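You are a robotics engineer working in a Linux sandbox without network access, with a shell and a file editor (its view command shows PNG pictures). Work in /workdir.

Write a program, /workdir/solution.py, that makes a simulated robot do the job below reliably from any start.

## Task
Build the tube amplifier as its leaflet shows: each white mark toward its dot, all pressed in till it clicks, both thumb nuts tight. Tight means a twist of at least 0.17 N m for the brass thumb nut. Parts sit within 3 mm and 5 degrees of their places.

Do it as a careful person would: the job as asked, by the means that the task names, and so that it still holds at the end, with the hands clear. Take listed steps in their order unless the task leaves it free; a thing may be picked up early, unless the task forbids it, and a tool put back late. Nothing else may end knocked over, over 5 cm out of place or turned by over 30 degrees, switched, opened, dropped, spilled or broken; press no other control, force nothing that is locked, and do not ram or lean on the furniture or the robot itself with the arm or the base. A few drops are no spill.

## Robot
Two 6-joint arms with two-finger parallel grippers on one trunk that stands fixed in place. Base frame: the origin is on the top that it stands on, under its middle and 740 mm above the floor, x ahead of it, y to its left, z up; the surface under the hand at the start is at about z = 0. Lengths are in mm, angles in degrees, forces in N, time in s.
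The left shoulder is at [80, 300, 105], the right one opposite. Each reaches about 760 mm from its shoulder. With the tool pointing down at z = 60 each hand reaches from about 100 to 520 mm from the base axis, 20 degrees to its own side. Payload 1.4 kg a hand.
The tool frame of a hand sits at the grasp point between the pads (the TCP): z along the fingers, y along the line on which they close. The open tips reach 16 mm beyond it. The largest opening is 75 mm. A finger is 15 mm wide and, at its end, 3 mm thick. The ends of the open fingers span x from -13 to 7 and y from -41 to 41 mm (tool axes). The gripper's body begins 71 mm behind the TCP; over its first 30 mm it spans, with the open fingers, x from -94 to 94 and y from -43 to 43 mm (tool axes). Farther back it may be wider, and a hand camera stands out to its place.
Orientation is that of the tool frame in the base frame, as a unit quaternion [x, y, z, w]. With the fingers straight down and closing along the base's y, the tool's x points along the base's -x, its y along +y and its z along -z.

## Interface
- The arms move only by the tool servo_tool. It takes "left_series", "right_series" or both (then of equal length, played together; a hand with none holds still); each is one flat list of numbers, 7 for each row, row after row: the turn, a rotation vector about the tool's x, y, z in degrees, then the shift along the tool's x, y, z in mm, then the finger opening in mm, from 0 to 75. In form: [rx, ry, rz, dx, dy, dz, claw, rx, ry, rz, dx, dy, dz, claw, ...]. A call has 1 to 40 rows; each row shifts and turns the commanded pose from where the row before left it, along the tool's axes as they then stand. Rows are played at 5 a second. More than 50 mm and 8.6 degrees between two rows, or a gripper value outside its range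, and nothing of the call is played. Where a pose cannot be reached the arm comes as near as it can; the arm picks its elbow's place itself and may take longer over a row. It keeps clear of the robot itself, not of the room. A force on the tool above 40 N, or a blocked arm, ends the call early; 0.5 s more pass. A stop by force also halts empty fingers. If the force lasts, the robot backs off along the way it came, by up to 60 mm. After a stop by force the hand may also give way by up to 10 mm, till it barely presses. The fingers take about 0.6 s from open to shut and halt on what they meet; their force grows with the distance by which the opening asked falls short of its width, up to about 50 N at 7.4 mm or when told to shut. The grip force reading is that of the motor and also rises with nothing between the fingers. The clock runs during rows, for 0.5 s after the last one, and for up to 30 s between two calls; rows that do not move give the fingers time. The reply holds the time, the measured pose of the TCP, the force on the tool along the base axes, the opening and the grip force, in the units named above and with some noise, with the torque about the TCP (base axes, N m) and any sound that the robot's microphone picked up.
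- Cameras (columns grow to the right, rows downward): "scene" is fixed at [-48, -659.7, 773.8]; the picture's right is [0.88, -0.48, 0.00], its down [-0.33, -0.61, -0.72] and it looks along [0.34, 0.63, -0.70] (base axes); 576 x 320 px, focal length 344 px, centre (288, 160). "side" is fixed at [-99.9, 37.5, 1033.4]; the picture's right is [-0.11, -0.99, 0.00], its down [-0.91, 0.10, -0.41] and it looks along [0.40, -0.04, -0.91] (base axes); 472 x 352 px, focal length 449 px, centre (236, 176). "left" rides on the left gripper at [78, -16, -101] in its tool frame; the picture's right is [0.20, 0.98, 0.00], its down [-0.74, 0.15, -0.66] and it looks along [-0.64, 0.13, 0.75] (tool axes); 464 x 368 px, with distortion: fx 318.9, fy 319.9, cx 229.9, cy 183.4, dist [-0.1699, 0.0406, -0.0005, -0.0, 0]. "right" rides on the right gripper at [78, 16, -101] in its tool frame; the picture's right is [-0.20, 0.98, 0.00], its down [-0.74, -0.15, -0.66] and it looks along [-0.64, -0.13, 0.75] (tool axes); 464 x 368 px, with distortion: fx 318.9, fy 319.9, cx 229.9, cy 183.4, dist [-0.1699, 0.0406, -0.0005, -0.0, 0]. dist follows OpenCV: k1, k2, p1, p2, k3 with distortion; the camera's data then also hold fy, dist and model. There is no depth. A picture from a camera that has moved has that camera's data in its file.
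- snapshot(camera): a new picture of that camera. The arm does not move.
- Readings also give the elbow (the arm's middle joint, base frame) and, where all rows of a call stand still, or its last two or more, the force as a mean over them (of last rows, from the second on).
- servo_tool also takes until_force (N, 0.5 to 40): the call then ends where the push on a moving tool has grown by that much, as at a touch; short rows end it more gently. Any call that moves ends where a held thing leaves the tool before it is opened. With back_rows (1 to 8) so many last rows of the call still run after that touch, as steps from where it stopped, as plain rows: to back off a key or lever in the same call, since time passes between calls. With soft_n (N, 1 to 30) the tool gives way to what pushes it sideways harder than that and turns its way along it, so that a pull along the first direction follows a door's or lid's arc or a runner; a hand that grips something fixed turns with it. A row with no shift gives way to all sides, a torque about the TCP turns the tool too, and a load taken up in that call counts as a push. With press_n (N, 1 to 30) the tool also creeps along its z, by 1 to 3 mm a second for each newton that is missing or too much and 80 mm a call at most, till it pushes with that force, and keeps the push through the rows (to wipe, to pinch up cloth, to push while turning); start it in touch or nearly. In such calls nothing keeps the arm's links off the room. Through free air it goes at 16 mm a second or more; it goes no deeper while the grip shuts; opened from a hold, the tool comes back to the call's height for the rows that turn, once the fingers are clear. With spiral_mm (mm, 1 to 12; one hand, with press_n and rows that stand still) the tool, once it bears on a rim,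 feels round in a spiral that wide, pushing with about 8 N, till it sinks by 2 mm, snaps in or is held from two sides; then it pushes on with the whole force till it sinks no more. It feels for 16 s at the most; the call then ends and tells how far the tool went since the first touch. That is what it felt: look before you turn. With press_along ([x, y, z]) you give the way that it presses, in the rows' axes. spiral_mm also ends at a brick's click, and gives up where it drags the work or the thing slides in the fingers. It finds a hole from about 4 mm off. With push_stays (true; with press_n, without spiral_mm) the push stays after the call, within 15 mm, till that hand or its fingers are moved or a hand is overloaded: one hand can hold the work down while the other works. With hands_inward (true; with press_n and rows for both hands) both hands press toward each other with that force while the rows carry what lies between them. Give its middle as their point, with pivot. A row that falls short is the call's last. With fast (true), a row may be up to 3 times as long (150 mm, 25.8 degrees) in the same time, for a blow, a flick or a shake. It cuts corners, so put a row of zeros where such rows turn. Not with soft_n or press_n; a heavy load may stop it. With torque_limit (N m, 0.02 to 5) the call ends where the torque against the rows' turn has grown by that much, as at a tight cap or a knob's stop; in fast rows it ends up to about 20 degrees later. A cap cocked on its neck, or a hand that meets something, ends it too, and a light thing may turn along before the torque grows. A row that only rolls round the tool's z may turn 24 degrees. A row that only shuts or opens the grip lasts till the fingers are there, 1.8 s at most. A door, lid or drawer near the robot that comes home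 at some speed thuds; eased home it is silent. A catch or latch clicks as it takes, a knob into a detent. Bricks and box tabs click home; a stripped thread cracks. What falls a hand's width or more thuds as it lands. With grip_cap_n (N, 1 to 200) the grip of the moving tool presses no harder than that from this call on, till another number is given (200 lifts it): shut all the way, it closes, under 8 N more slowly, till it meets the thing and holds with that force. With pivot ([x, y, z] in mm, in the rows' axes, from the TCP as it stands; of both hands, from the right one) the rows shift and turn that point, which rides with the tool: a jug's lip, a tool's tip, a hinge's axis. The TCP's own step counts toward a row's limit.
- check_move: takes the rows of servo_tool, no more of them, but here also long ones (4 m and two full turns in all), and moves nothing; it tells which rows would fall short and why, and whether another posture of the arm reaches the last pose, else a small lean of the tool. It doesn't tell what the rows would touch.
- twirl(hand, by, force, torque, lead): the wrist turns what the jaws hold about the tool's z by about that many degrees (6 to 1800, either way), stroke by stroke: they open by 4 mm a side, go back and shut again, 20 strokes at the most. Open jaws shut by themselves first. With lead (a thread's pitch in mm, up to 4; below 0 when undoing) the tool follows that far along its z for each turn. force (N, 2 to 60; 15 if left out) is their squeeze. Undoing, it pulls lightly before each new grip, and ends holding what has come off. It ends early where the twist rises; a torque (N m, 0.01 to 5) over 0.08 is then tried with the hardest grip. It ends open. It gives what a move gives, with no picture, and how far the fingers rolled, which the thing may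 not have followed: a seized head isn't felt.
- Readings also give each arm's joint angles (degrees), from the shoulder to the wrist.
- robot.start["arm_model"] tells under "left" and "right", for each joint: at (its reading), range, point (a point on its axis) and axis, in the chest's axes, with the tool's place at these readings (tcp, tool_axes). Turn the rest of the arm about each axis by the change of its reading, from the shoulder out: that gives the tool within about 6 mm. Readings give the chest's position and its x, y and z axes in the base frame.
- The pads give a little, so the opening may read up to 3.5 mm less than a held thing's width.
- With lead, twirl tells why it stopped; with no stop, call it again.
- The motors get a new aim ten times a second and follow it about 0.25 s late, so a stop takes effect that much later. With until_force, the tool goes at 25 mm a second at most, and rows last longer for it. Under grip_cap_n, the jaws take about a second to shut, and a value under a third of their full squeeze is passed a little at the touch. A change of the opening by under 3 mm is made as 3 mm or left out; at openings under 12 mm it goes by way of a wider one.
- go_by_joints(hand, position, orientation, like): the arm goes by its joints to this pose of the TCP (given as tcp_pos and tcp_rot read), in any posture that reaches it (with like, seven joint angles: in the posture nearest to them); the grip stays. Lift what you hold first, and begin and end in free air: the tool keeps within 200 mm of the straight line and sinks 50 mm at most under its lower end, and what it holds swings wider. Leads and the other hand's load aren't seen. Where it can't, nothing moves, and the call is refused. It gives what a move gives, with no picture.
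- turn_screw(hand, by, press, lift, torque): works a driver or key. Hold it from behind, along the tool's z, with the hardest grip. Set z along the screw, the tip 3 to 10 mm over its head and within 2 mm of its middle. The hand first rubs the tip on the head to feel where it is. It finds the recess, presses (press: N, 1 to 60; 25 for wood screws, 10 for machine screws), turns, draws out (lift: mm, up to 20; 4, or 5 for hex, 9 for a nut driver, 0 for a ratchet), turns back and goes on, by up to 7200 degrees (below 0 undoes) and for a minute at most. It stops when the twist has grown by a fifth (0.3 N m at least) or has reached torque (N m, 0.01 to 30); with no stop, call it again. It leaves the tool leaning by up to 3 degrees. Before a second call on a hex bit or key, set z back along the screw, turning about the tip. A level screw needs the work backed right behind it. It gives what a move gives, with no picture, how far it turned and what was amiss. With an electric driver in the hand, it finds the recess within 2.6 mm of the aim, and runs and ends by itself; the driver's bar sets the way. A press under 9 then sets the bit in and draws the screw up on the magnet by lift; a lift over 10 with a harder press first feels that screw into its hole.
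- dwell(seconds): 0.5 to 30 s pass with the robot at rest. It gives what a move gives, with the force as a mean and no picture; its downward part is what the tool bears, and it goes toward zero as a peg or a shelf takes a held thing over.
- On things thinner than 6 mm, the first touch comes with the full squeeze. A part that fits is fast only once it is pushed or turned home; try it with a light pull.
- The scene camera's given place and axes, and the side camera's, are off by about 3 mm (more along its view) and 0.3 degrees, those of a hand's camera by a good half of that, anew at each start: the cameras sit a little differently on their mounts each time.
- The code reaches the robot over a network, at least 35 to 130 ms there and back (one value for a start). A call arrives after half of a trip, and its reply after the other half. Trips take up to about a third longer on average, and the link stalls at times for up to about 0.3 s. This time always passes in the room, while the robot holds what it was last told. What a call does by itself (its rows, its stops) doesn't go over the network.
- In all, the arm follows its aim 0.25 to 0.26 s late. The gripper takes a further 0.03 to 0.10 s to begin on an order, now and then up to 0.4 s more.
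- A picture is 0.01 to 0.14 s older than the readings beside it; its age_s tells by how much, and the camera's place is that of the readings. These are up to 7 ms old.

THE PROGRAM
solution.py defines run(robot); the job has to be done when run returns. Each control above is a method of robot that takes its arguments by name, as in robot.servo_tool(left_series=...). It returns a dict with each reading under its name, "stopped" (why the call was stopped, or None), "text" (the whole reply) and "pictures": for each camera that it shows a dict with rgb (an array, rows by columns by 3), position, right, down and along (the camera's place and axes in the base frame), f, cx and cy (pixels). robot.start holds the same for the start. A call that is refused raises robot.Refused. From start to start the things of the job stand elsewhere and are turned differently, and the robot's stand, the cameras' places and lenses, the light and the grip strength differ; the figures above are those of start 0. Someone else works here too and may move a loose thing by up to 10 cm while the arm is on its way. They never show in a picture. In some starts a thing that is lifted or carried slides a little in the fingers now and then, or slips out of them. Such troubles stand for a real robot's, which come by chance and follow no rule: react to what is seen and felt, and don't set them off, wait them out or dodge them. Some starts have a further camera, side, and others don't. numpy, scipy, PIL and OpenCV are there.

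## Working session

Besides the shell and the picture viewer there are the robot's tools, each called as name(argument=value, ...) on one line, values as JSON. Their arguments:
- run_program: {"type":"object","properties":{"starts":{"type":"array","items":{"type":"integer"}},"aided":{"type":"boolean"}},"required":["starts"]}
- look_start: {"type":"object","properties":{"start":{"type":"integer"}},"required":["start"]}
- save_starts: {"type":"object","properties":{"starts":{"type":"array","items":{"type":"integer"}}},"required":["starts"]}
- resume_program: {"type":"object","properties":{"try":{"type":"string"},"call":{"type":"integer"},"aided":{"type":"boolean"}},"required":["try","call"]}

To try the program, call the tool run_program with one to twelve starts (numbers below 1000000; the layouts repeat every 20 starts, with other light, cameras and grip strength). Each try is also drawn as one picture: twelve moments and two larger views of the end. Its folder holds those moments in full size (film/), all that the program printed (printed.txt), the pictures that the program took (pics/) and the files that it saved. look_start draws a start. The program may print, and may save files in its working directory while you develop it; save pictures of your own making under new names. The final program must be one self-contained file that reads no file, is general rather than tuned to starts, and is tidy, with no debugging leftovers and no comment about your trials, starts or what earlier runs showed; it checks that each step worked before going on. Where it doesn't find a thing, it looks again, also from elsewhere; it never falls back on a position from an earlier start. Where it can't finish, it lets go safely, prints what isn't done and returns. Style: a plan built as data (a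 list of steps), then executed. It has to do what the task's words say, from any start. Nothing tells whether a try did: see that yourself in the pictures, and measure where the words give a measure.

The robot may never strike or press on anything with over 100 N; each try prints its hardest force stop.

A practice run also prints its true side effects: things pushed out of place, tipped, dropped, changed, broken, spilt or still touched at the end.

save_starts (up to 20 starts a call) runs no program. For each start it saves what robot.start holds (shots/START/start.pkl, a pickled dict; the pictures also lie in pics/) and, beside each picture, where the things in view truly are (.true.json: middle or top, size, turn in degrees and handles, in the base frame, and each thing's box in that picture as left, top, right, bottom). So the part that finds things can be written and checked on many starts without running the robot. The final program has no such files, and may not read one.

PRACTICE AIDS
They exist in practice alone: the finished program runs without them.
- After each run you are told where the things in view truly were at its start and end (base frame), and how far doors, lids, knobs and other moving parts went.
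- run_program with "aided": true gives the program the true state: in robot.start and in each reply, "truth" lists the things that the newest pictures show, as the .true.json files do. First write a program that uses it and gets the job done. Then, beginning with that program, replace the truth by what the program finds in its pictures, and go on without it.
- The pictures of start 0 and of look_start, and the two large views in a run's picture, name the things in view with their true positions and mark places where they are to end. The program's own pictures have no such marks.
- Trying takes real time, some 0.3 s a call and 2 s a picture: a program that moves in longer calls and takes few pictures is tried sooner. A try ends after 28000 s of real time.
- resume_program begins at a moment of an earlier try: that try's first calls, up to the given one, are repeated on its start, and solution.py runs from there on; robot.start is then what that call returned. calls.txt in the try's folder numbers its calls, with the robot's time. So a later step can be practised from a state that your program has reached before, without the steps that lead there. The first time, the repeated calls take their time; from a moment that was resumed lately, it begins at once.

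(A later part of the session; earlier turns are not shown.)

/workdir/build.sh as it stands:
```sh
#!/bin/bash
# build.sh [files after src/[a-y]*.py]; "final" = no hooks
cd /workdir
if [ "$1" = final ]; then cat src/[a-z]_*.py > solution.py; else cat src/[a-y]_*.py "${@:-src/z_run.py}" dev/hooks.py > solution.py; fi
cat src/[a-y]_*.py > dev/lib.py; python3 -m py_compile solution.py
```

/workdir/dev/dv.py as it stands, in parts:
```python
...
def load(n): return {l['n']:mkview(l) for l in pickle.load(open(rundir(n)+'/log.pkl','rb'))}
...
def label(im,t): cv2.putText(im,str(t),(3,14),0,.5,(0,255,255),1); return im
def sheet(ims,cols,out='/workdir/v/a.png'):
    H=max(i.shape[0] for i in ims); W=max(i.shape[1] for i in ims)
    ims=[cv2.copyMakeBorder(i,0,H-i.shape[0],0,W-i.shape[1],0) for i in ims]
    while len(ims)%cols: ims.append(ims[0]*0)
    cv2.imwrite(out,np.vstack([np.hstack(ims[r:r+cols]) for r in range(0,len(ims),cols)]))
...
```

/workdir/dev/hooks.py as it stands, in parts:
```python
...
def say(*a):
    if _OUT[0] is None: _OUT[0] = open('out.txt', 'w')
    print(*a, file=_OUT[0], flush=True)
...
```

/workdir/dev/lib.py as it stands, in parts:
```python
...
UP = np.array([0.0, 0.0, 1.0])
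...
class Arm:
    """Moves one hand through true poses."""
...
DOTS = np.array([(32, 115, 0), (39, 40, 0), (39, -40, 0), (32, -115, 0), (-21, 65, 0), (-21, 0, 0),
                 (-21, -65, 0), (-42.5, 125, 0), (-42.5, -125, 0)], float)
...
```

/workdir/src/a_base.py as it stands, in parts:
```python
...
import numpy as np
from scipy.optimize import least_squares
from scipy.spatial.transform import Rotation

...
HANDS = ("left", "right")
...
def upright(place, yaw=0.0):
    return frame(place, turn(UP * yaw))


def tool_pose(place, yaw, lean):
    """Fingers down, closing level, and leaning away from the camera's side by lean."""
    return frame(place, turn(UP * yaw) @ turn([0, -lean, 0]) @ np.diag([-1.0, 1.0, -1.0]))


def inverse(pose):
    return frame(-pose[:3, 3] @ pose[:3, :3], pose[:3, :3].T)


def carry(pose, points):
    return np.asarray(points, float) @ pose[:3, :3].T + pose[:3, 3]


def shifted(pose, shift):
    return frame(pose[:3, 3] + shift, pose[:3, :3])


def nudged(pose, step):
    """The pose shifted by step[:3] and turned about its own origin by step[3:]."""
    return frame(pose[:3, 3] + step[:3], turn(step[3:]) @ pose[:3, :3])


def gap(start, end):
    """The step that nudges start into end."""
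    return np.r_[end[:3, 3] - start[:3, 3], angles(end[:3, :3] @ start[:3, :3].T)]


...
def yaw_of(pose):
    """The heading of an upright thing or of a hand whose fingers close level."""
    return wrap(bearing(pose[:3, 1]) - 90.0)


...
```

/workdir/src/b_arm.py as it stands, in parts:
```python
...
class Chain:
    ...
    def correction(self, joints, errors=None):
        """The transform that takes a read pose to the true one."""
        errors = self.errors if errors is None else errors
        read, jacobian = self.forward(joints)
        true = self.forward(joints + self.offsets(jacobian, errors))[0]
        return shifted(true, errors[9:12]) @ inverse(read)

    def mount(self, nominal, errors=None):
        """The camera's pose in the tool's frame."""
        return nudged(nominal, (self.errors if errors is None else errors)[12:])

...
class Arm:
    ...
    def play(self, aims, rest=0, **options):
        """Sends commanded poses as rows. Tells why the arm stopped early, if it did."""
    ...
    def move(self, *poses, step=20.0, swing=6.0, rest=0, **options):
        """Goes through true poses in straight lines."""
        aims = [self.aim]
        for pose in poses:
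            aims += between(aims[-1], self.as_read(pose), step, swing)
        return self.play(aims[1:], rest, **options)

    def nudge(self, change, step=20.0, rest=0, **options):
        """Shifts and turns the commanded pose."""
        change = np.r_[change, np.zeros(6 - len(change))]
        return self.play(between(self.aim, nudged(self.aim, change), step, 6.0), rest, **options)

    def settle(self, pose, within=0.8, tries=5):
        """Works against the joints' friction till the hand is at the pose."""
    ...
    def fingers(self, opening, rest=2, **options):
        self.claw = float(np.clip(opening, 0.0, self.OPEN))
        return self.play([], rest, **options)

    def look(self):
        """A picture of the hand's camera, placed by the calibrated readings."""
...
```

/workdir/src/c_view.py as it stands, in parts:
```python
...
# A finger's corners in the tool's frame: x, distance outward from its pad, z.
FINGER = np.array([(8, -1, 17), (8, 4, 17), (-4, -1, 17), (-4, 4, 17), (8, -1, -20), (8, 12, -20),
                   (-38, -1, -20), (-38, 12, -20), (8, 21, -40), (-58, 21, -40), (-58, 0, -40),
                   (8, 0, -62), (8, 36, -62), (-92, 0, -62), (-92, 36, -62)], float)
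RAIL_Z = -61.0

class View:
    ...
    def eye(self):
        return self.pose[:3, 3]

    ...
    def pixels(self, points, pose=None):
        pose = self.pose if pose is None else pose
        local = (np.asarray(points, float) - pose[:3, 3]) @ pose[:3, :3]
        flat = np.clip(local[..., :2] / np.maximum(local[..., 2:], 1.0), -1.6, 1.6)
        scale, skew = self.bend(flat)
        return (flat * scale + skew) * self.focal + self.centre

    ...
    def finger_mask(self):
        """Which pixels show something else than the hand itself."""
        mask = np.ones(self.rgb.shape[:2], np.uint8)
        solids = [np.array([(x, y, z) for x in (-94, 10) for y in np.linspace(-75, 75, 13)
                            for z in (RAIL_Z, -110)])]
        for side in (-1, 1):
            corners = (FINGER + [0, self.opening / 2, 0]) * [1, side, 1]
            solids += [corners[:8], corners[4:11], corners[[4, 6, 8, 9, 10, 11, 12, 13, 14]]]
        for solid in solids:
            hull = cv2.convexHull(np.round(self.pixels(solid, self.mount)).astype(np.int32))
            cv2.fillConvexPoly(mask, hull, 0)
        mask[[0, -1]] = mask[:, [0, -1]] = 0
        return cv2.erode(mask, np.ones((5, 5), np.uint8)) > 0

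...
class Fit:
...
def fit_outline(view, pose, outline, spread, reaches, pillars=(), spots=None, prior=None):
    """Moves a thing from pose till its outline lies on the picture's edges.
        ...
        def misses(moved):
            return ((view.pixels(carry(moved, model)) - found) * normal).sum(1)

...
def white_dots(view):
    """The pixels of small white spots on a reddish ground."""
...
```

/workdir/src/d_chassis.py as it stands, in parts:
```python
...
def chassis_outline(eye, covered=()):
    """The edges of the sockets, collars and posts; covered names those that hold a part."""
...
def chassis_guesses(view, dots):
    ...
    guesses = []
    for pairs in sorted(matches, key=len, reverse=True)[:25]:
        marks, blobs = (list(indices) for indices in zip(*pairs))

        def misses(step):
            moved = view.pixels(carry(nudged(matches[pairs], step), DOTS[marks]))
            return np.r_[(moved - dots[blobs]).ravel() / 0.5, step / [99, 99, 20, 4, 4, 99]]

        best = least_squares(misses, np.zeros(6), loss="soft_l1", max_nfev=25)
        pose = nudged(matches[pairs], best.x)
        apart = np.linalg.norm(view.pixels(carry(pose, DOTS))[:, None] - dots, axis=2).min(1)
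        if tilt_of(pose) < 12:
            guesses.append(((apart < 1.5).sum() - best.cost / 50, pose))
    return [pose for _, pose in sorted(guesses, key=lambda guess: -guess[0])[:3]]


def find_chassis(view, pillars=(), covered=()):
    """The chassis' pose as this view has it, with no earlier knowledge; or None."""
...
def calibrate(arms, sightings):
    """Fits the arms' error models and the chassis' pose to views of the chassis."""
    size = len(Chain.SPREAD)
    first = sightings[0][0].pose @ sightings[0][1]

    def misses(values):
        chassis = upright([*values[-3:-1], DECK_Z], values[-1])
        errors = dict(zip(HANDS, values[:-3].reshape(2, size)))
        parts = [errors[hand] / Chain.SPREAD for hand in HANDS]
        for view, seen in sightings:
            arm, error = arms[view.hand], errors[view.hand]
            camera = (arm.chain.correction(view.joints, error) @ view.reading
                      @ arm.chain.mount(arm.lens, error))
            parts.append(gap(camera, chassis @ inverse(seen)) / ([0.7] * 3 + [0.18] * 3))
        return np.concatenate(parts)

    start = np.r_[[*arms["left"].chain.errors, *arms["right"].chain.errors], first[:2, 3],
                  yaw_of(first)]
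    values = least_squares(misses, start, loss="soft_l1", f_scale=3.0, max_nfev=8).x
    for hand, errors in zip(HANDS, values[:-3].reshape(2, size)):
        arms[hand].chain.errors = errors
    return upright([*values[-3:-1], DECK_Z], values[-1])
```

View /workdir/v/a.png

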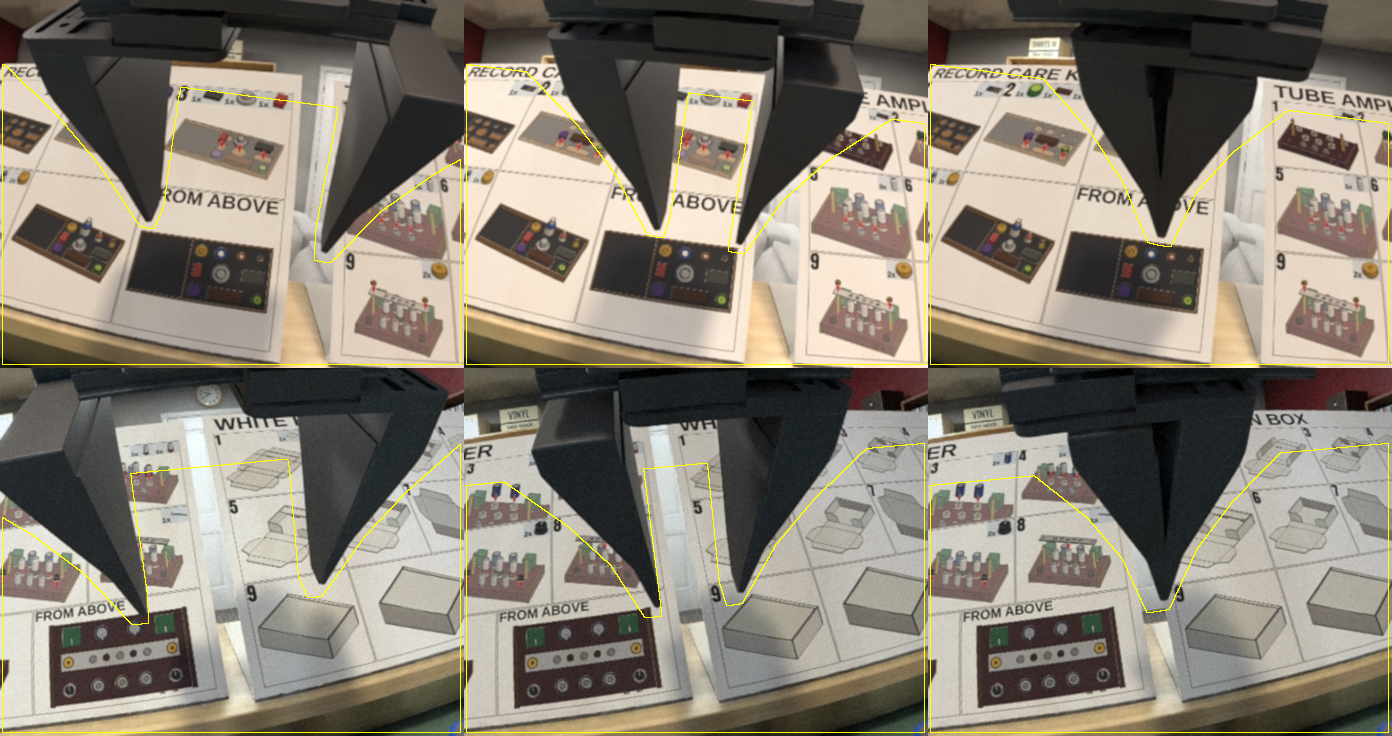

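```bash
cd /workdir; python3 - <<'E'
import re
p='src/a_base.py'; s=open(p).read()
s=s.replace("from scipy.optimize import least_squares\n","")
s=s.rstrip('\n')+'''


def minimise(misses, values, rounds=4, outlier=3.0):
    """Gauss-Newton on misses that are scaled to their deviations; large ones count less."""
    values = np.array(values, float)
    for done in range(rounds):
        miss = misses(values)
        slopes = np.array([misses(values + step) - miss for step in np.eye(len(values)) * 0.01]).T
        slopes *= 100.0
        weights = outlier / np.maximum(np.abs(miss), outlier) if done else np.ones(len(miss))
        values -= np.linalg.lstsq(slopes * np.sqrt(weights)[:, None], miss * np.sqrt(weights))[0]
    return values


'''
open(p,'w').write(s)
p='src/d_chassis.py'; s=open(p).read()
s=s.replace('''        best = least_squares(misses, np.zeros(6), loss="soft_l1", max_nfev=25)
        pose = nudged(matches[pairs], best.x)
''','''        step = minimise(misses, np.zeros(6), 6, 1.0)
        pose = nudged(matches[pairs], step)
''').replace("best.cost / 50","np.abs(misses(step)).sum() / 50")
s=s.replace('least_squares(misses, start, loss="soft_l1", f_scale=3.0, max_nfev=8).x','minimise(misses, start)')
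open(p,'w').write(s)
p='src/c_view.py'; s=open(p).read()
s=s.replace('''FINGER = np.array([(8, -1, 17), (8, 4, 17), (-4, -1, 17), (-4, 4, 17), (8, -1, -20), (8, 12, -20),
                   (-38, -1, -20), (-38, 12, -20), (8, 21, -40), (-58, 21, -40), (-58, 0, -40),
                   (8, 0, -62), (8, 36, -62), (-92, 0, -62), (-92, 36, -62)], float)
RAIL_Z = -61.0''','''FINGER = np.array([(7, 0, 16), (7, 3, 16), (-3, 0, 16), (-3, 3, 16), (7, 0, -20), (7, 10, -20),
                   (-38, 0, -20), (-38, 10, -20), (7, 17, -40), (-58, 17, -40), (-58, 0, -40),
                   (7, 0, -68), (7, 29, -68), (-92, 0, -68), (-92, 36, -62)], float)
RAIL_Z = -68.0''').replace("for x in (-94, 10)","for x in (-94, 7)").replace("np.ones((5, 5), np.uint8)) > 0","np.ones((7, 7), np.uint8)) > 0")
open(p,'w').write(s)
E
cat > dev/x1.py <<'E'
def truth(robot, name, near):
    c = [t for t in robot.start['truth'] if t['name'].endswith(name)]
    t = min(c, key=lambda t: np.linalg.norm(np.array(t['centre'][:2]) - near)); return np.array(t['centre']), t['yaw'] + 90
def prepare(robot):
    arms = {h: Arm(robot, h) for h in HANDS}; S = []
    for a in arms.values():
        s = a.side; a.move(tool_pose([370, s * 296, 170], 0, 10), tool_pose([260, s * 290, 215], 0, 14))
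    for a in arms.values():
        s = a.side
        for (x, y, z), yaw, lean in [((250, 60, 215), 10, 16), ((260, 20, 170), 0, 10), ((300, 10, 165), 50, 12), ((330, 20, 165), -20, 16), ((240, 100, 150), 30, 2), ((230, 200, 200), 45, 12)]:
            a.move(tool_pose([x, s * y - 30, z], -s * yaw, lean), rest=1); v = a.look(); f = find_chassis(v)
            say(a.name, v.n, f and (f.count, round(f.support, 2), f.pose[:3, 3]))
            if f: S.append((v, inverse(v.pose) @ f.pose))
        a.move(tool_pose([250, s * 270, 210], 0, 14))
    C = calibrate(arms, S); say(C[:3, 3], yaw_of(C), *[a.chain.errors for a in arms.values()])
    G = np.array([gap(arms[v.hand].chain.correction(v.joints) @ v.reading @ arms[v.hand].chain.mount(arms[v.hand].lens), C @ inverse(s)) for v, s in S]); say(G)
    _pickle.dump((C, {h: a.chain.errors for h, a in arms.items()}), open('cal.pkl', 'wb'))
    return arms, C
def run(robot):
    arms, C = prepare(robot)
    for a in arms.values():
        s = a.side
        for (x, y, z), yaw, lean in [((210, 230, 130), 0, 0), ((230, 330, 130), 0, 0), ((320, 330, 150), 0, 3), ((320, 230, 160), 0, 5)]:
            a.move(tool_pose([x, s * y - 30, z], -s * yaw, lean), rest=1); a.look()
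E
./build.sh dev/x1.py
```

```text
(no output)
```

run_program(starts=[8], aided=true)

```text
start 8: the program ran to its end; ended at 57 s after 44 calls; force stops 0; side effects: none; picture: runs/006_start8/film.png
truly, at the start (base frame, mm): amplifier chassis middle [355.0, -30.0, 97.0], turned -90.0 degrees; guard bar middle [203.0, -30.0, 24.0], turned -90.0 degrees; output transformer middle [420.0, 348.0, 47.0], turned -73.0 degrees; can capacitor middle [420.0, 273.0, 49.0], turned -87.0 degrees; red-based power tube middle [420.0, 198.0, 58.0], turned -101.0 degrees; control knob middle [265.0, 348.0, 20.0], turned -115.0 degrees; output transformer middle [420.0, -333.0, 47.0], turned -68.0 degrees; can capacitor middle [420.0, -408.0, 49.0], turned -82.0 degrees; red-based power tube middle [420.0, -258.0, 58.0], turned -96.0 degrees; control knob middle [265.0, -408.0, 20.0], turned -110.0 degrees; black-based rectifier tube middle [345.0, -258.0, 64.0], turned -63.0 degrees; small tube middle [345.0, 198.0, 37.0], turned -77.0 degrees; tube shield middle [265.0, 273.0, 36.0], turned -91.0 degrees; small tube middle [345.0, 273.0, 37.0], turned -105.0 degrees; tube shield middle [265.0, -333.0, 36.0], turned -119.0 degrees; small tube middle [345.0, -333.0, 37.0], turned -72.0 degrees
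truly, at the end (base frame, mm): amplifier chassis middle [355.0, -30.0, 97.0], turned -90.0 degrees; guard bar middle [203.0, -30.0, 24.0], turned -90.0 degrees; output transformer middle [420.0, 348.0, 47.0], turned -73.0 degrees; can capacitor middle [420.0, 273.0, 49.0], turned -87.0 degrees; red-based power tube middle [420.0, 198.0, 58.0], turned -101.0 degrees; control knob middle [265.0, 348.0, 20.0], turned -115.0 degrees; output transformer middle [420.0, -333.0, 47.0], turned -68.0 degrees; can capacitor middle [420.0, -408.0, 49.0], turned -82.0 degrees; red-based power tube middle [420.0, -258.0, 58.0], turned -96.0 degrees; control knob middle [265.0, -408.0, 20.0], turned -110.0 degrees; black-based rectifier tube middle [345.0, -258.0, 64.0], turned -63.0 degrees; small tube middle [345.0, 198.0, 37.0], turned -77.0 degrees; tube shield middle [265.0, 273.0, 36.0], turned -91.0 degrees; small tube middle [345.0, 273.0, 37.0], turned -105.0 degrees; tube shield middle [265.0, -333.0, 36.0], turned -119.0 degrees; small tube middle [345.0, -333.0, 37.0], turned -72.0 degrees
```

```bash
cd /workdir; cat runs/006*/out.txt; grep -c . runs/006*/io.txt; sed -n 3,5p runs/006*/io.txt; cd dev; python3 - <<'E'
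from dv import *
V=load(6); ks=list(V); print(ks)
def crop(v,P,w=45,s=4.5):
    u=v.pixels(P); x,y=np.clip([463-u[0],367-u[1]],w,[464-w,368-w]).astype(int); return label(cv2.resize(np.ascontiguousarray(v.rgb[::-1,::-1,::-1][y-w:y+w,x-w:x+w]),None,fx=s,fy=s,interpolation=cv2.INTER_CUBIC),v.n)
k=ks[12:]
sheet([crop(V[k[4]],[265,-258,15],30,6.75),crop(V[k[5]],[265,-408,20],36,5.6),crop(V[k[1]],[265,348,20],36,5.6),crop(V[k[1]],[265,273,35]),crop(V[k[2]],[345,273,40],36,5.6),crop(V[k[7]],[345,-258,65],75,2.7),crop(V[k[3]],[420,198,60],60,3.37),crop(V[ks[10]],[294,-155,70],30,6.75)],4)
E
```

```text
left 4 (312, 0.93, array([353.7, -29.7,  57.2]))
left 6 (251, 0.92, array([354. , -28.1,  57.3]))
left 8 (282, 0.92, array([351.5, -27.8,  57.6]))
left 10 (225, 0.9, array([357.1, -30.7,  59.5]))
left 12 (166, 0.91, array([354.9, -27. ,  58.5]))
left 14 (235, 0.94, array([358. , -27.1,  59.4]))
right 17 (280, 0.89, array([350.7, -13.8,  68.9]))
right 19 (261, 0.93, array([349.4, -15.3,  65.9]))
right 21 (274, 0.88, array([352.2, -17.5,  65. ]))
right 23 (201, 0.89, array([352.8, -18.3,  65.8]))
right 25 (179, 0.9, array([351.1, -18.7,  69.4]))
right 27 (195, 0.87, array([356.8, -20.2,  77.3]))
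[348.5 -36.1  61. ] -1.2447378014969672 [ 2.2 -0.1 -0.  -0.2  1.6 -1.8  0.4 -0.1  0.4 -0.2 -1.5  0.3 -0.6  0.7 -0.7 -0.3 -0.1  0. ] [-0.2 -0.6  1.4  1.6  2.   0.8  0.3  0.3  0.7  0.2  1.5 -0.6 -0.7  0.2 -0.3  0.1 -0.1  0. ]
[[-0.3 -0.4  0.3  0.1  0.   0.1]
 [ 0.2 -0.2  0.1  0.1 -0.1  0. ]
 [ 0.2  0.   0.2  0.1 -0.1 -0. ]
 [-0.6  0.2  0.1  0.   0.1 -0.1]
 [ 0.6  0.4 -0.4  0.  -0.1  0.3]
 [-0.2 -0.3 -0.2 -0.2 -0.  -0.2]
 [-0.2  0.   0.3 -0.   0.1 -0.1]
 [ 0.9 -0.2  0.1 -0.1  0.  -0.1]
 [-0.  -0.3  0.4 -0.   0.   0. ]
 [-0.8  0.2 -0.3 -0.  -0.1  0.1]
 [ 0.6  0.3 -0.1 -0.   0.  -0.1]
 [-0.4  0.1 -0.5  0.1 -0.1  0.2]]
real 47 calls 44
44
3 8.5 servo left 15 {} [249.4, 30.3, 214.7] F [-2.4, 3.6, -4.2] M [-0.08, -0.01, 0.03] g 75.0 0.0
4 snapshot left
5 10.2 servo left 5 {} [260.6, -8.6, 170.0] F [-0.7, 1.2, -0.7] M [0.06, -0.02, 0.0] g 75.0 0.1
[4, 6, 8, 10, 12, 14, 17, 19, 21, 23, 25, 27, 30, 32, 34, 36, 38, 40, 42, 44]
```

View /workdir/v/a.png

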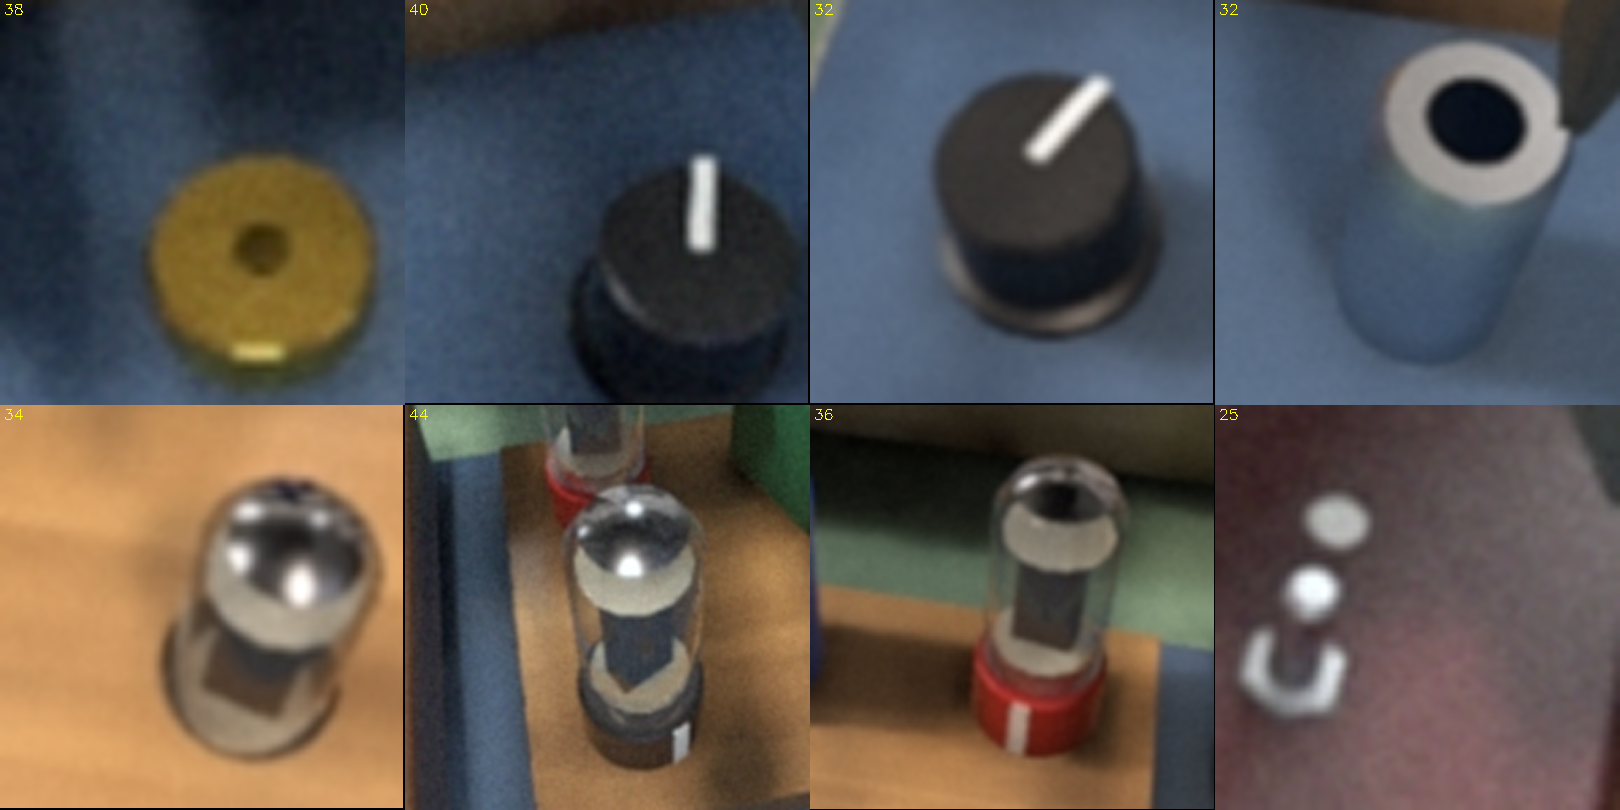

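```bash
cd /workdir
python3 - <<'E'
s=open('/workdir/dev/x1.py').read(); open('/workdir/dev/x0.py','w').write(s[:s.index('def run(')]+'''
def tr(robot, C, name, near):
    p, yaw = truth(robot, name, near); T = C @ inverse(upright([357, -30, 61], 0))
    return carry(T, [p[0], p[1], 0]), yaw + yaw_of(C)
def tsay(robot, name, near):
    robot.snapshot(camera='side')
    c = [t for t in robot.truth if t['name'].endswith(name)]
    if c: t = min(c, key=lambda t: np.linalg.norm(np.array(t['centre'][:2]) - near)); say('   truth', t['name'], t['centre'], t['yaw'], t['tilt'], t['foot_top_z'])
def track(a, C, covered=()):
    v = a.look(); f = fit_outline(v, C, lambda e: chassis_outline(e, covered), [2, 2, 1.5, .4, .4, .5], (8, 5, 3, 2), (), (DOTS, white_dots(v)))
    return v, f
''')
E
cat > dev/x2.py <<'E'
def run(robot):
    arms, C = prepare(robot); a = arms['right']; b = arms['left']
    jobs = [('transformer', (420, -333), 25.5, 44, 44, 16, (60, -115), 14.6, 13.5), ('capacitor', (420, -408), 25.5, 46, 34, 22, (60, -40), 14.6, 13.5), ('power tube', (420, -258), 25.5, 50, 30, 16, (0, -65), 14.6, 13.5), ('rectifier tube', (345, -258), 25.5, 60, 30, 20, (0, 0), 14.6, 13.5), ('small tube', (345, -333), 9, 40, 21, 10, (-61.3, -56), 19, 0), ('shield', (265, -333), 9, 40, 24, 10, (-61.3, -56), 66, 0), ('knob', (265, -408), 9, 21, 24, 8, (-63, -125), 22, 0)]
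    b.move(tool_pose([230, 200, 210], -60, 35), tool_pose([210, 60, 190], -90, 50))
    for name, near, z0, gz, w, lean, sock, seat, spig in jobs:
        p, yaw = tr(robot, C, name, near); part = upright(p + UP * z0, yaw)
        if name in ('small tube', 'shield'): part = upright(p + UP * z0, 0)
        G = tool_pose([0, 0, gz], 0, lean); g = part @ G
        a.claw = min(75, w + 24)
        a.move(tool_pose([300, near[1], 200], 0, 15), shifted(g, UP * max(60, 140 - g[2, 3])), shifted(g, UP * 35), rest=1); a.look()
        a.move(g, step=8); say(name, 'settle', a.settle(g)); a.look()
        a.fingers(0, 5); hold = inverse(a.pose) @ part; say(' closed', a.opening, a.reply['right_finger_force'], gap(g, a.pose)); a.look()
        a.move(shifted(g, UP * 25), step=5); a.move(shifted(g, UP * max(60, 140 - g[2, 3])), rest=1); a.look()
        a.move(tool_pose([270, -280, 215], 0, lean + 4), tool_pose([200, -110, 215], 0, lean + 4), rest=1); b.look(); a.look()
        H = upright([*sock, seat + spig + 6])
        tgt = C @ H @ inverse(hold)
        a.move(tool_pose([270, -90, 245], 0, 30), tool_pose([tgt[0, 3] - 15, tgt[1, 3], max(tgt[2, 3] + 25, 180 if seat < 20 else 160)], 0, lean + 9), tgt, rest=1)
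        for i in range(2):
            v, f = track(a, C); tgt = f.pose @ H @ inverse(hold); say(' track', v.n, f.count, round(f.support, 2), gap(C, f.pose), 'miss', gap(v.tool, tgt)); a.settle(tgt)
        tsay(robot, name, carry(C, [*sock, 0])[:2]); a.look()
        down = a.aim[:3, :3].T @ -UP; z = a.pose[2, 3]
        a.nudge([0, 0, -(spig + 6 if spig else 14)], step=2, until_force=8); say(' down', a.pose[2, 3] - z, a.force, a.reply['stopped']); a.look()
        a.play([], 10, press_n=25, press_along=down.tolist(), spiral_mm=4); say(' press', a.pose[2, 3] - z, a.force, a.reply['stopped']); a.look()
        tsay(robot, name, carry(C, [*sock, 0])[:2])
        a.fingers(w + 14, 3); a.look(); up = a.pose
        a.move(shifted(up, UP * 20), step=8); a.move(tool_pose([up[0, 3] - 15, up[1, 3], max(up[2, 3] + 55, 180)], 0, lean + 10), tool_pose([270, -90, 245], 0, 30), tool_pose([240, -200, 225], 0, 20))
        tsay(robot, name, carry(C, [*sock, 0])[:2])
E
./build.sh dev/x0.py dev/x2.py
```

```text
(no output)
```

run_program(starts=[8], aided=true)

```text
start 8: the program ran to its end; ended at 348 s after 287 calls; force stops 0; side effects: none; picture: runs/007_start8/film.png
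truly, at the start (base frame, mm): amplifier chassis middle [355.0, -30.0, 97.0], turned -90.0 degrees; guard bar middle [203.0, -30.0, 24.0], turned -90.0 degrees; output transformer middle [420.0, 348.0, 47.0], turned -73.0 degrees; can capacitor middle [420.0, 273.0, 49.0], turned -87.0 degrees; red-based power tube middle [420.0, 198.0, 58.0], turned -101.0 degrees; control knob middle [265.0, 348.0, 20.0], turned -115.0 degrees; output transformer middle [420.0, -333.0, 47.0], turned -68.0 degrees; can capacitor middle [420.0, -408.0, 49.0], turned -82.0 degrees; red-based power tube middle [420.0, -258.0, 58.0], turned -96.0 degrees; control knob middle [265.0, -408.0, 20.0], turned -110.0 degrees; black-based rectifier tube middle [345.0, -258.0, 64.0], turned -63.0 degrees; small tube middle [345.0, 198.0, 37.0], turned -77.0 degrees; tube shield middle [265.0, 273.0, 36.0], turned -91.0 degrees; small tube middle [345.0, 273.0, 37.0], turned -105.0 degrees; tube shield middle [265.0, -333.0, 36.0], turned -119.0 degrees; small tube middle [345.0, -333.0, 37.0], turned -72.0 degrees
truly, at the end (base frame, mm): amplifier chassis middle [355.0, -30.0, 97.0], turned -90.0 degrees; guard bar middle [203.0, -30.0, 24.0], turned -90.0 degrees; output transformer middle [420.0, 348.0, 47.0], turned -73.0 degrees; can capacitor middle [420.0, 273.0, 49.0], turned -87.0 degrees; output transformer middle [426.0, -142.0, 102.0], turned -88.0 degrees; can capacitor middle [418.0, -70.0, 102.0], turned -90.0 degrees; red-based power tube middle [357.0, -95.0, 107.0], turned -90.0 degrees; control knob middle [329.0, -149.0, 70.0], turned -114.0 degrees; black-based rectifier tube middle [357.0, -30.0, 113.0], turned -90.0 degrees; tube shield middle [265.0, 273.0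, 36.0], turned -91.0 degrees; tube shield middle [295.0, -86.0, 93.0], turned -120.0 degrees; small tube middle [295.0, -86.0, 88.0], turned -74.0 degrees; tube shield middle [265.0, 198.0, 36.0], turned -86.0 degrees; brass thumb nut middle [265.0, -258.0, 17.0], turned 90.0 degrees; brass thumb nut middle [205.0, -258.0, 17.0], turned 90.0 degrees; blue work board middle [315.0, -30.0, 13.0], turned -90.0 degrees
```

```bash
cd /workdir; ls; cat runs/007_start8/out.txt; wc -l src/* dev/*
```

```text
__pycache__
build.sh
dev
mont.py
pics
runs
shots
solution.py
src
start0
up.py
v
left 4 (312, 0.93, array([353.7, -29.7,  57.2]))
left 6 (247, 0.9, array([354.2, -27.9,  57.2]))
left 8 (282, 0.92, array([351.7, -27.5,  57.6]))
left 10 (217, 0.87, array([357.1, -30.5,  59.1]))
left 12 (163, 0.88, array([354.7, -26.9,  57.9]))
left 14 (230, 0.93, array([358.4, -26.9,  59.4]))
right 17 (281, 0.89, array([350.3, -13.3,  69.1]))
right 19 (260, 0.93, array([349.7, -15.2,  66. ]))
right 21 (264, 0.85, array([352.2, -17.5,  65.2]))
right 23 (205, 0.91, array([353.1, -18.3,  65.7]))
right 25 (181, 0.91, array([351.7, -19.5,  69.1]))
right 27 (193, 0.87, array([357.3, -20.6,  77. ]))
[348.9 -35.9  61. ] -1.2799444889629967 [ 2.2 -0.2 -0.  -0.1  1.7 -1.9  0.5  0.1  0.3 -0.2 -1.7  0.  -0.8  0.7 -0.6 -0.3 -0.1  0. ] [-0.1 -0.4  1.2  1.8  2.   0.8  0.2  0.5  0.5  0.2  1.7 -0.7 -0.7  0.1 -0.2  0.1 -0.1  0. ]
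[[-0.1 -0.3  0.2  0.1  0.1  0.1]
 [ 0.1 -0.2  0.1  0.1 -0.  -0. ]
 [ 0.   0.  -0.1  0.1 -0.1 -0.1]
 [-0.8  0.   0.2 -0.   0.  -0.1]
 [ 1.2  0.7 -0.1 -0.   0.   0.3]
 [-0.6 -0.6 -0.3 -0.1 -0.1 -0.2]
 [-0.1 -0.2 -0.1 -0.  -0.  -0.1]
 [ 0.8 -0.2  0.1 -0.1  0.  -0.2]
 [ 0.1 -0.3  0.3 -0.1 -0.   0.1]
 [-0.8  0.2 -0.1  0.  -0.1  0.1]
 [ 0.4  0.7  0.1 -0.   0.  -0.1]
 [-0.4  0.1 -0.4  0.1 -0.1  0.2]]
transformer settle 1.378531484204934
 closed 45.8 51.5 [-0.1  1.3 -1.   0.1  0.1  0.5]
 track 48 62 0.7 [ 0.8  0.4 -0.5 -0.4 -0.  -0.2] miss [ 3.6  3.1  6.5  0.4 -1.5 -0.2]
 track 54 54 0.71 [ 1.1  0.6  0.  -0.2 -0.1 -0.3] miss [-0.6  0.9  0.7  0.  -0.2  0.1]
   truth output transformer [419.0, -146.0, 117.0] -90.0 0 [81.0, 153.0]
 down -7.529280612437844 [ 0.2  0.1 -2.7] stopped in row 3 (right hand): the force on the tool changed by as much as was asked; the commanded pose now lies on the row's line, as far along as the tool got
 press -9.675576820496332 [-5.4 -3.   4.6] None
   truth output transformer [416.0, -148.0, 110.0] -90.0 0 [74.0, 146.0]
   truth output transformer [426.0, -142.0, 102.0] -88.0 18 [59.0, 145.0]
capacitor settle 0.4675368570656485
 closed 33.8 52.3 [-0.4  0.4 -0.2  0.1  0.3  0.1]
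 track 88 68 0.73 [-0.1  0.1 -1.2 -0.2  0.2 -0.2] miss [-7.3 -3.9  6.8 -0.6  1.   0.5]
 track 94 75 0.75 [-0.2  1.2 -0.3 -0.2  0.2  0. ] miss [ 0.9  1.7  0.7  0.2 -0.4  0.1]
   truth can capacitor [418.0, -71.0, 118.0] -90.0 1 [80.0, 157.0]
 down -8.972902648362236 [-0.1 -0.4 -0.8] stopped in row 10 (right hand): the force on the tool changed by as much as was asked; the commanded pose now lies on the row's line, as far along as the tool got
 press -17.050178196468067 [ 0.   1.2 -1.4] stopped in row 10 (right hand): it sank and bears again, or is held from two sides; the commanded pose is now the measured one
   truth can capacitor [418.0, -71.0, 102.0] -90.0 2 [64.0, 141.0]
   truth can capacitor [418.0, -71.0, 102.0] -90.0 2 [64.0, 141.0]
power tube settle 0.356307246539391
 closed 28.8 52.1 [ 0.2 -0.3 -0.1  0.   0.  -0.1]
 track 127 144 0.75 [ 0.3 -0.4 -1.   0.   0.2  0. ] miss [0.1 1.3 0.4 0.2 0.4 0.2]
 track 133 148 0.76 [ 0.4 -0.2 -0.6 -0.1  0.2 -0. ] miss [-0.4 -0.   0.2 -0.1 -0.1 -0. ]
   truth red-based power tube [358.0, -98.0, 127.0] -90.0 0 [80.0, 174.0]
 down -6.476652216967949 [-4.8 -3.2 -3.4] stopped in row 6 (right hand): the force on the tool changed by as much as was asked; the commanded pose now lies on the row's line, as far along as the tool got
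 press -20.809481938286126 [5.  5.7 5.7] stopped in row 10 (right hand): it sank and bears again, or is held from two sides; the commanded pose is now the measured one
   truth red-based power tube [357.0, -95.0, 107.0] -90.0 0 [61.0, 154.0]
   truth red-based power tube [357.0, -95.0, 107.0] -90.0 0 [61.0, 154.0]
rectifier tube settle 0.6342222704440624
 closed 28.8 51.8 [ 0.6  0.7 -0.6 -0.   0.1  0.1]
 track 164 175 0.7 [-0.2 -0.2 -0.2  0.1  0.2 -0.1] miss [ 0.8  0.3  3.  -0.1  0.8  0.3]
 track 167 165 0.66 [-0.1  0.2 -0.1  0.   0.3 -0.1] miss [-0.1  0.7  0.2  0.3  0.  -0.1]
   truth black-based rectifier tube [358.0, -31.0, 133.0] -90.0 1 [80.0, 186.0]
 down -17.600590265877656 [2.8 3.4 1.5] stopped in row 10 (right hand): the force on the tool changed by as much as was asked; the commanded pose now lies on the row's line, as far along as the tool got
 press -21.041551197336418 [3.3 6.8 4.4] stopped in row 10 (right hand): it sank and bears again, or is held from two sides; the commanded pose is now the measured one
   truth black-based rectifier tube [357.0, -30.0, 113.0] -90.0 0 [61.0, 166.0]
   truth black-based rectifier tube [357.0, -30.0, 113.0] -90.0 0 [61.0, 166.0]
small tube settle 0.8710934216859035
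 closed 19.3 52.0 [-0.1  1.   0.6  0.2  0.  -0.2]
 track 200 154 0.75 [-0.  -0.6 -0.3  0.   0.1 -0.1] miss [-0.5  1.6  0.5 -0.   0.1  0.1]
 track 206 157 0.77 [-0.7  0.6 -0.1  0.   0.1  0.1] miss [-1.3  0.8  0.9  0.1 -0.1  0.2]
   truth small tube [296.0, -88.0, 115.0] -75.0 1 [86.0, 143.0]
 down -11.77728104457914 [0.6 0.8 0.8] None
 press -26.964599959475308 [3.  5.4 2.6] stopped in row 10 (right hand): it sank and bears again, or is held from two sides; the commanded pose is now the measured one
   truth small tube [295.0, -86.0, 88.0] -74.0 0 [60.0, 116.0]
   truth small tube [295.0, -86.0, 88.0] -74.0 0 [60.0, 116.0]
shield settle 0.6620925183028811
 closed 26.9 52.0 [ 0.1  0.6 -0.6 -0.   0.3  0.1]
 track 237 170 0.67 [ 0.3 -0.3 -0.1  0.1  0.1 -0.1] miss [ 0.3  0.4  2.4  0.1  0.5 -0. ]
 track 239 174 0.68 [ 0.1  0.1  0.   0.1  0.1 -0. ] miss [-0.4 -0.2  0.1  0.1  0.5  0. ]
   truth tube shield [296.0, -87.0, 159.0] -120.0 0 [133.0, 186.0]
 down -14.086089049207345 [1.1 1.4 0.8] None
 press -65.69599869726841 [0.  0.4 0.5] stopped in row 10 (right hand): it sank and bears again, or is held from two sides; the commanded pose is now the measured one
   truth tube shield [296.0, -87.0, 94.0] -120.0 3 [67.0, 121.0]
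   truth tube shield [295.0, -86.0, 93.0] -120.0 0 [66.0, 119.0]
knob settle 0.9549251225243439
 closed 25.1 51.8 [ 0.3 -0.4 -0.5 -0.   0.   0.1]
 track 270 95 0.57 [ 0.1 -0.6 -0.5 -0.1 -0.1  0. ] miss [-1.1  0.9 -0.3  0.2  0.6  0.2]
 track 273 96 0.57 [-0.5  0.3 -0.8 -0.1  0.   0.1] miss [-0.8  0.6 -0.7  0.1  0.4  0.2]
   truth control knob [295.0, -158.0, 101.0] -90.0 1 [90.0, 113.0]
 down 0.42430391580838034 [-1.9 -0.9 -0.8] stopped in row 4 (right hand): the force on the tool changed by as much as was asked; the commanded pose now lies on the row's line, as far along as the tool got
 press -14.28811865694989 [-0.5 -0.6  0.1] stopped in row 10 (right hand): it sank and bears again, or is held from two sides; the commanded pose is now the measured one
   truth control knob [322.0, -151.0, 89.0] -91.0 17 [74.0, 104.0]
   truth control knob [329.0, -149.0, 70.0] -114.0 0 [59.0, 81.0]
real 533 calls 287
    114 src/a_base.py
    176 src/b_arm.py
    242 src/c_view.py
     95 src/d_chassis.py
      0 dev/__pycache__
     10 dev/ba1.pkl
     32 dev/ba1.py
     17 dev/ba2.py
      7 dev/ba3.pkl
     44 dev/ba3.py
     15 dev/ba4.py
     37 dev/ba5.py
     36 dev/cam.py
     23 dev/dv.py
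     38 dev/edge0.py
     27 dev/ex.py
     16 dev/g1.py
     37 dev/hooks.py
     29 dev/kin.py
    627 dev/lib.py
     29 dev/x0.py
     24 dev/x1.py
     27 dev/x2.py
   1702 totalwc: dev/__pycache__: Is a directory
```

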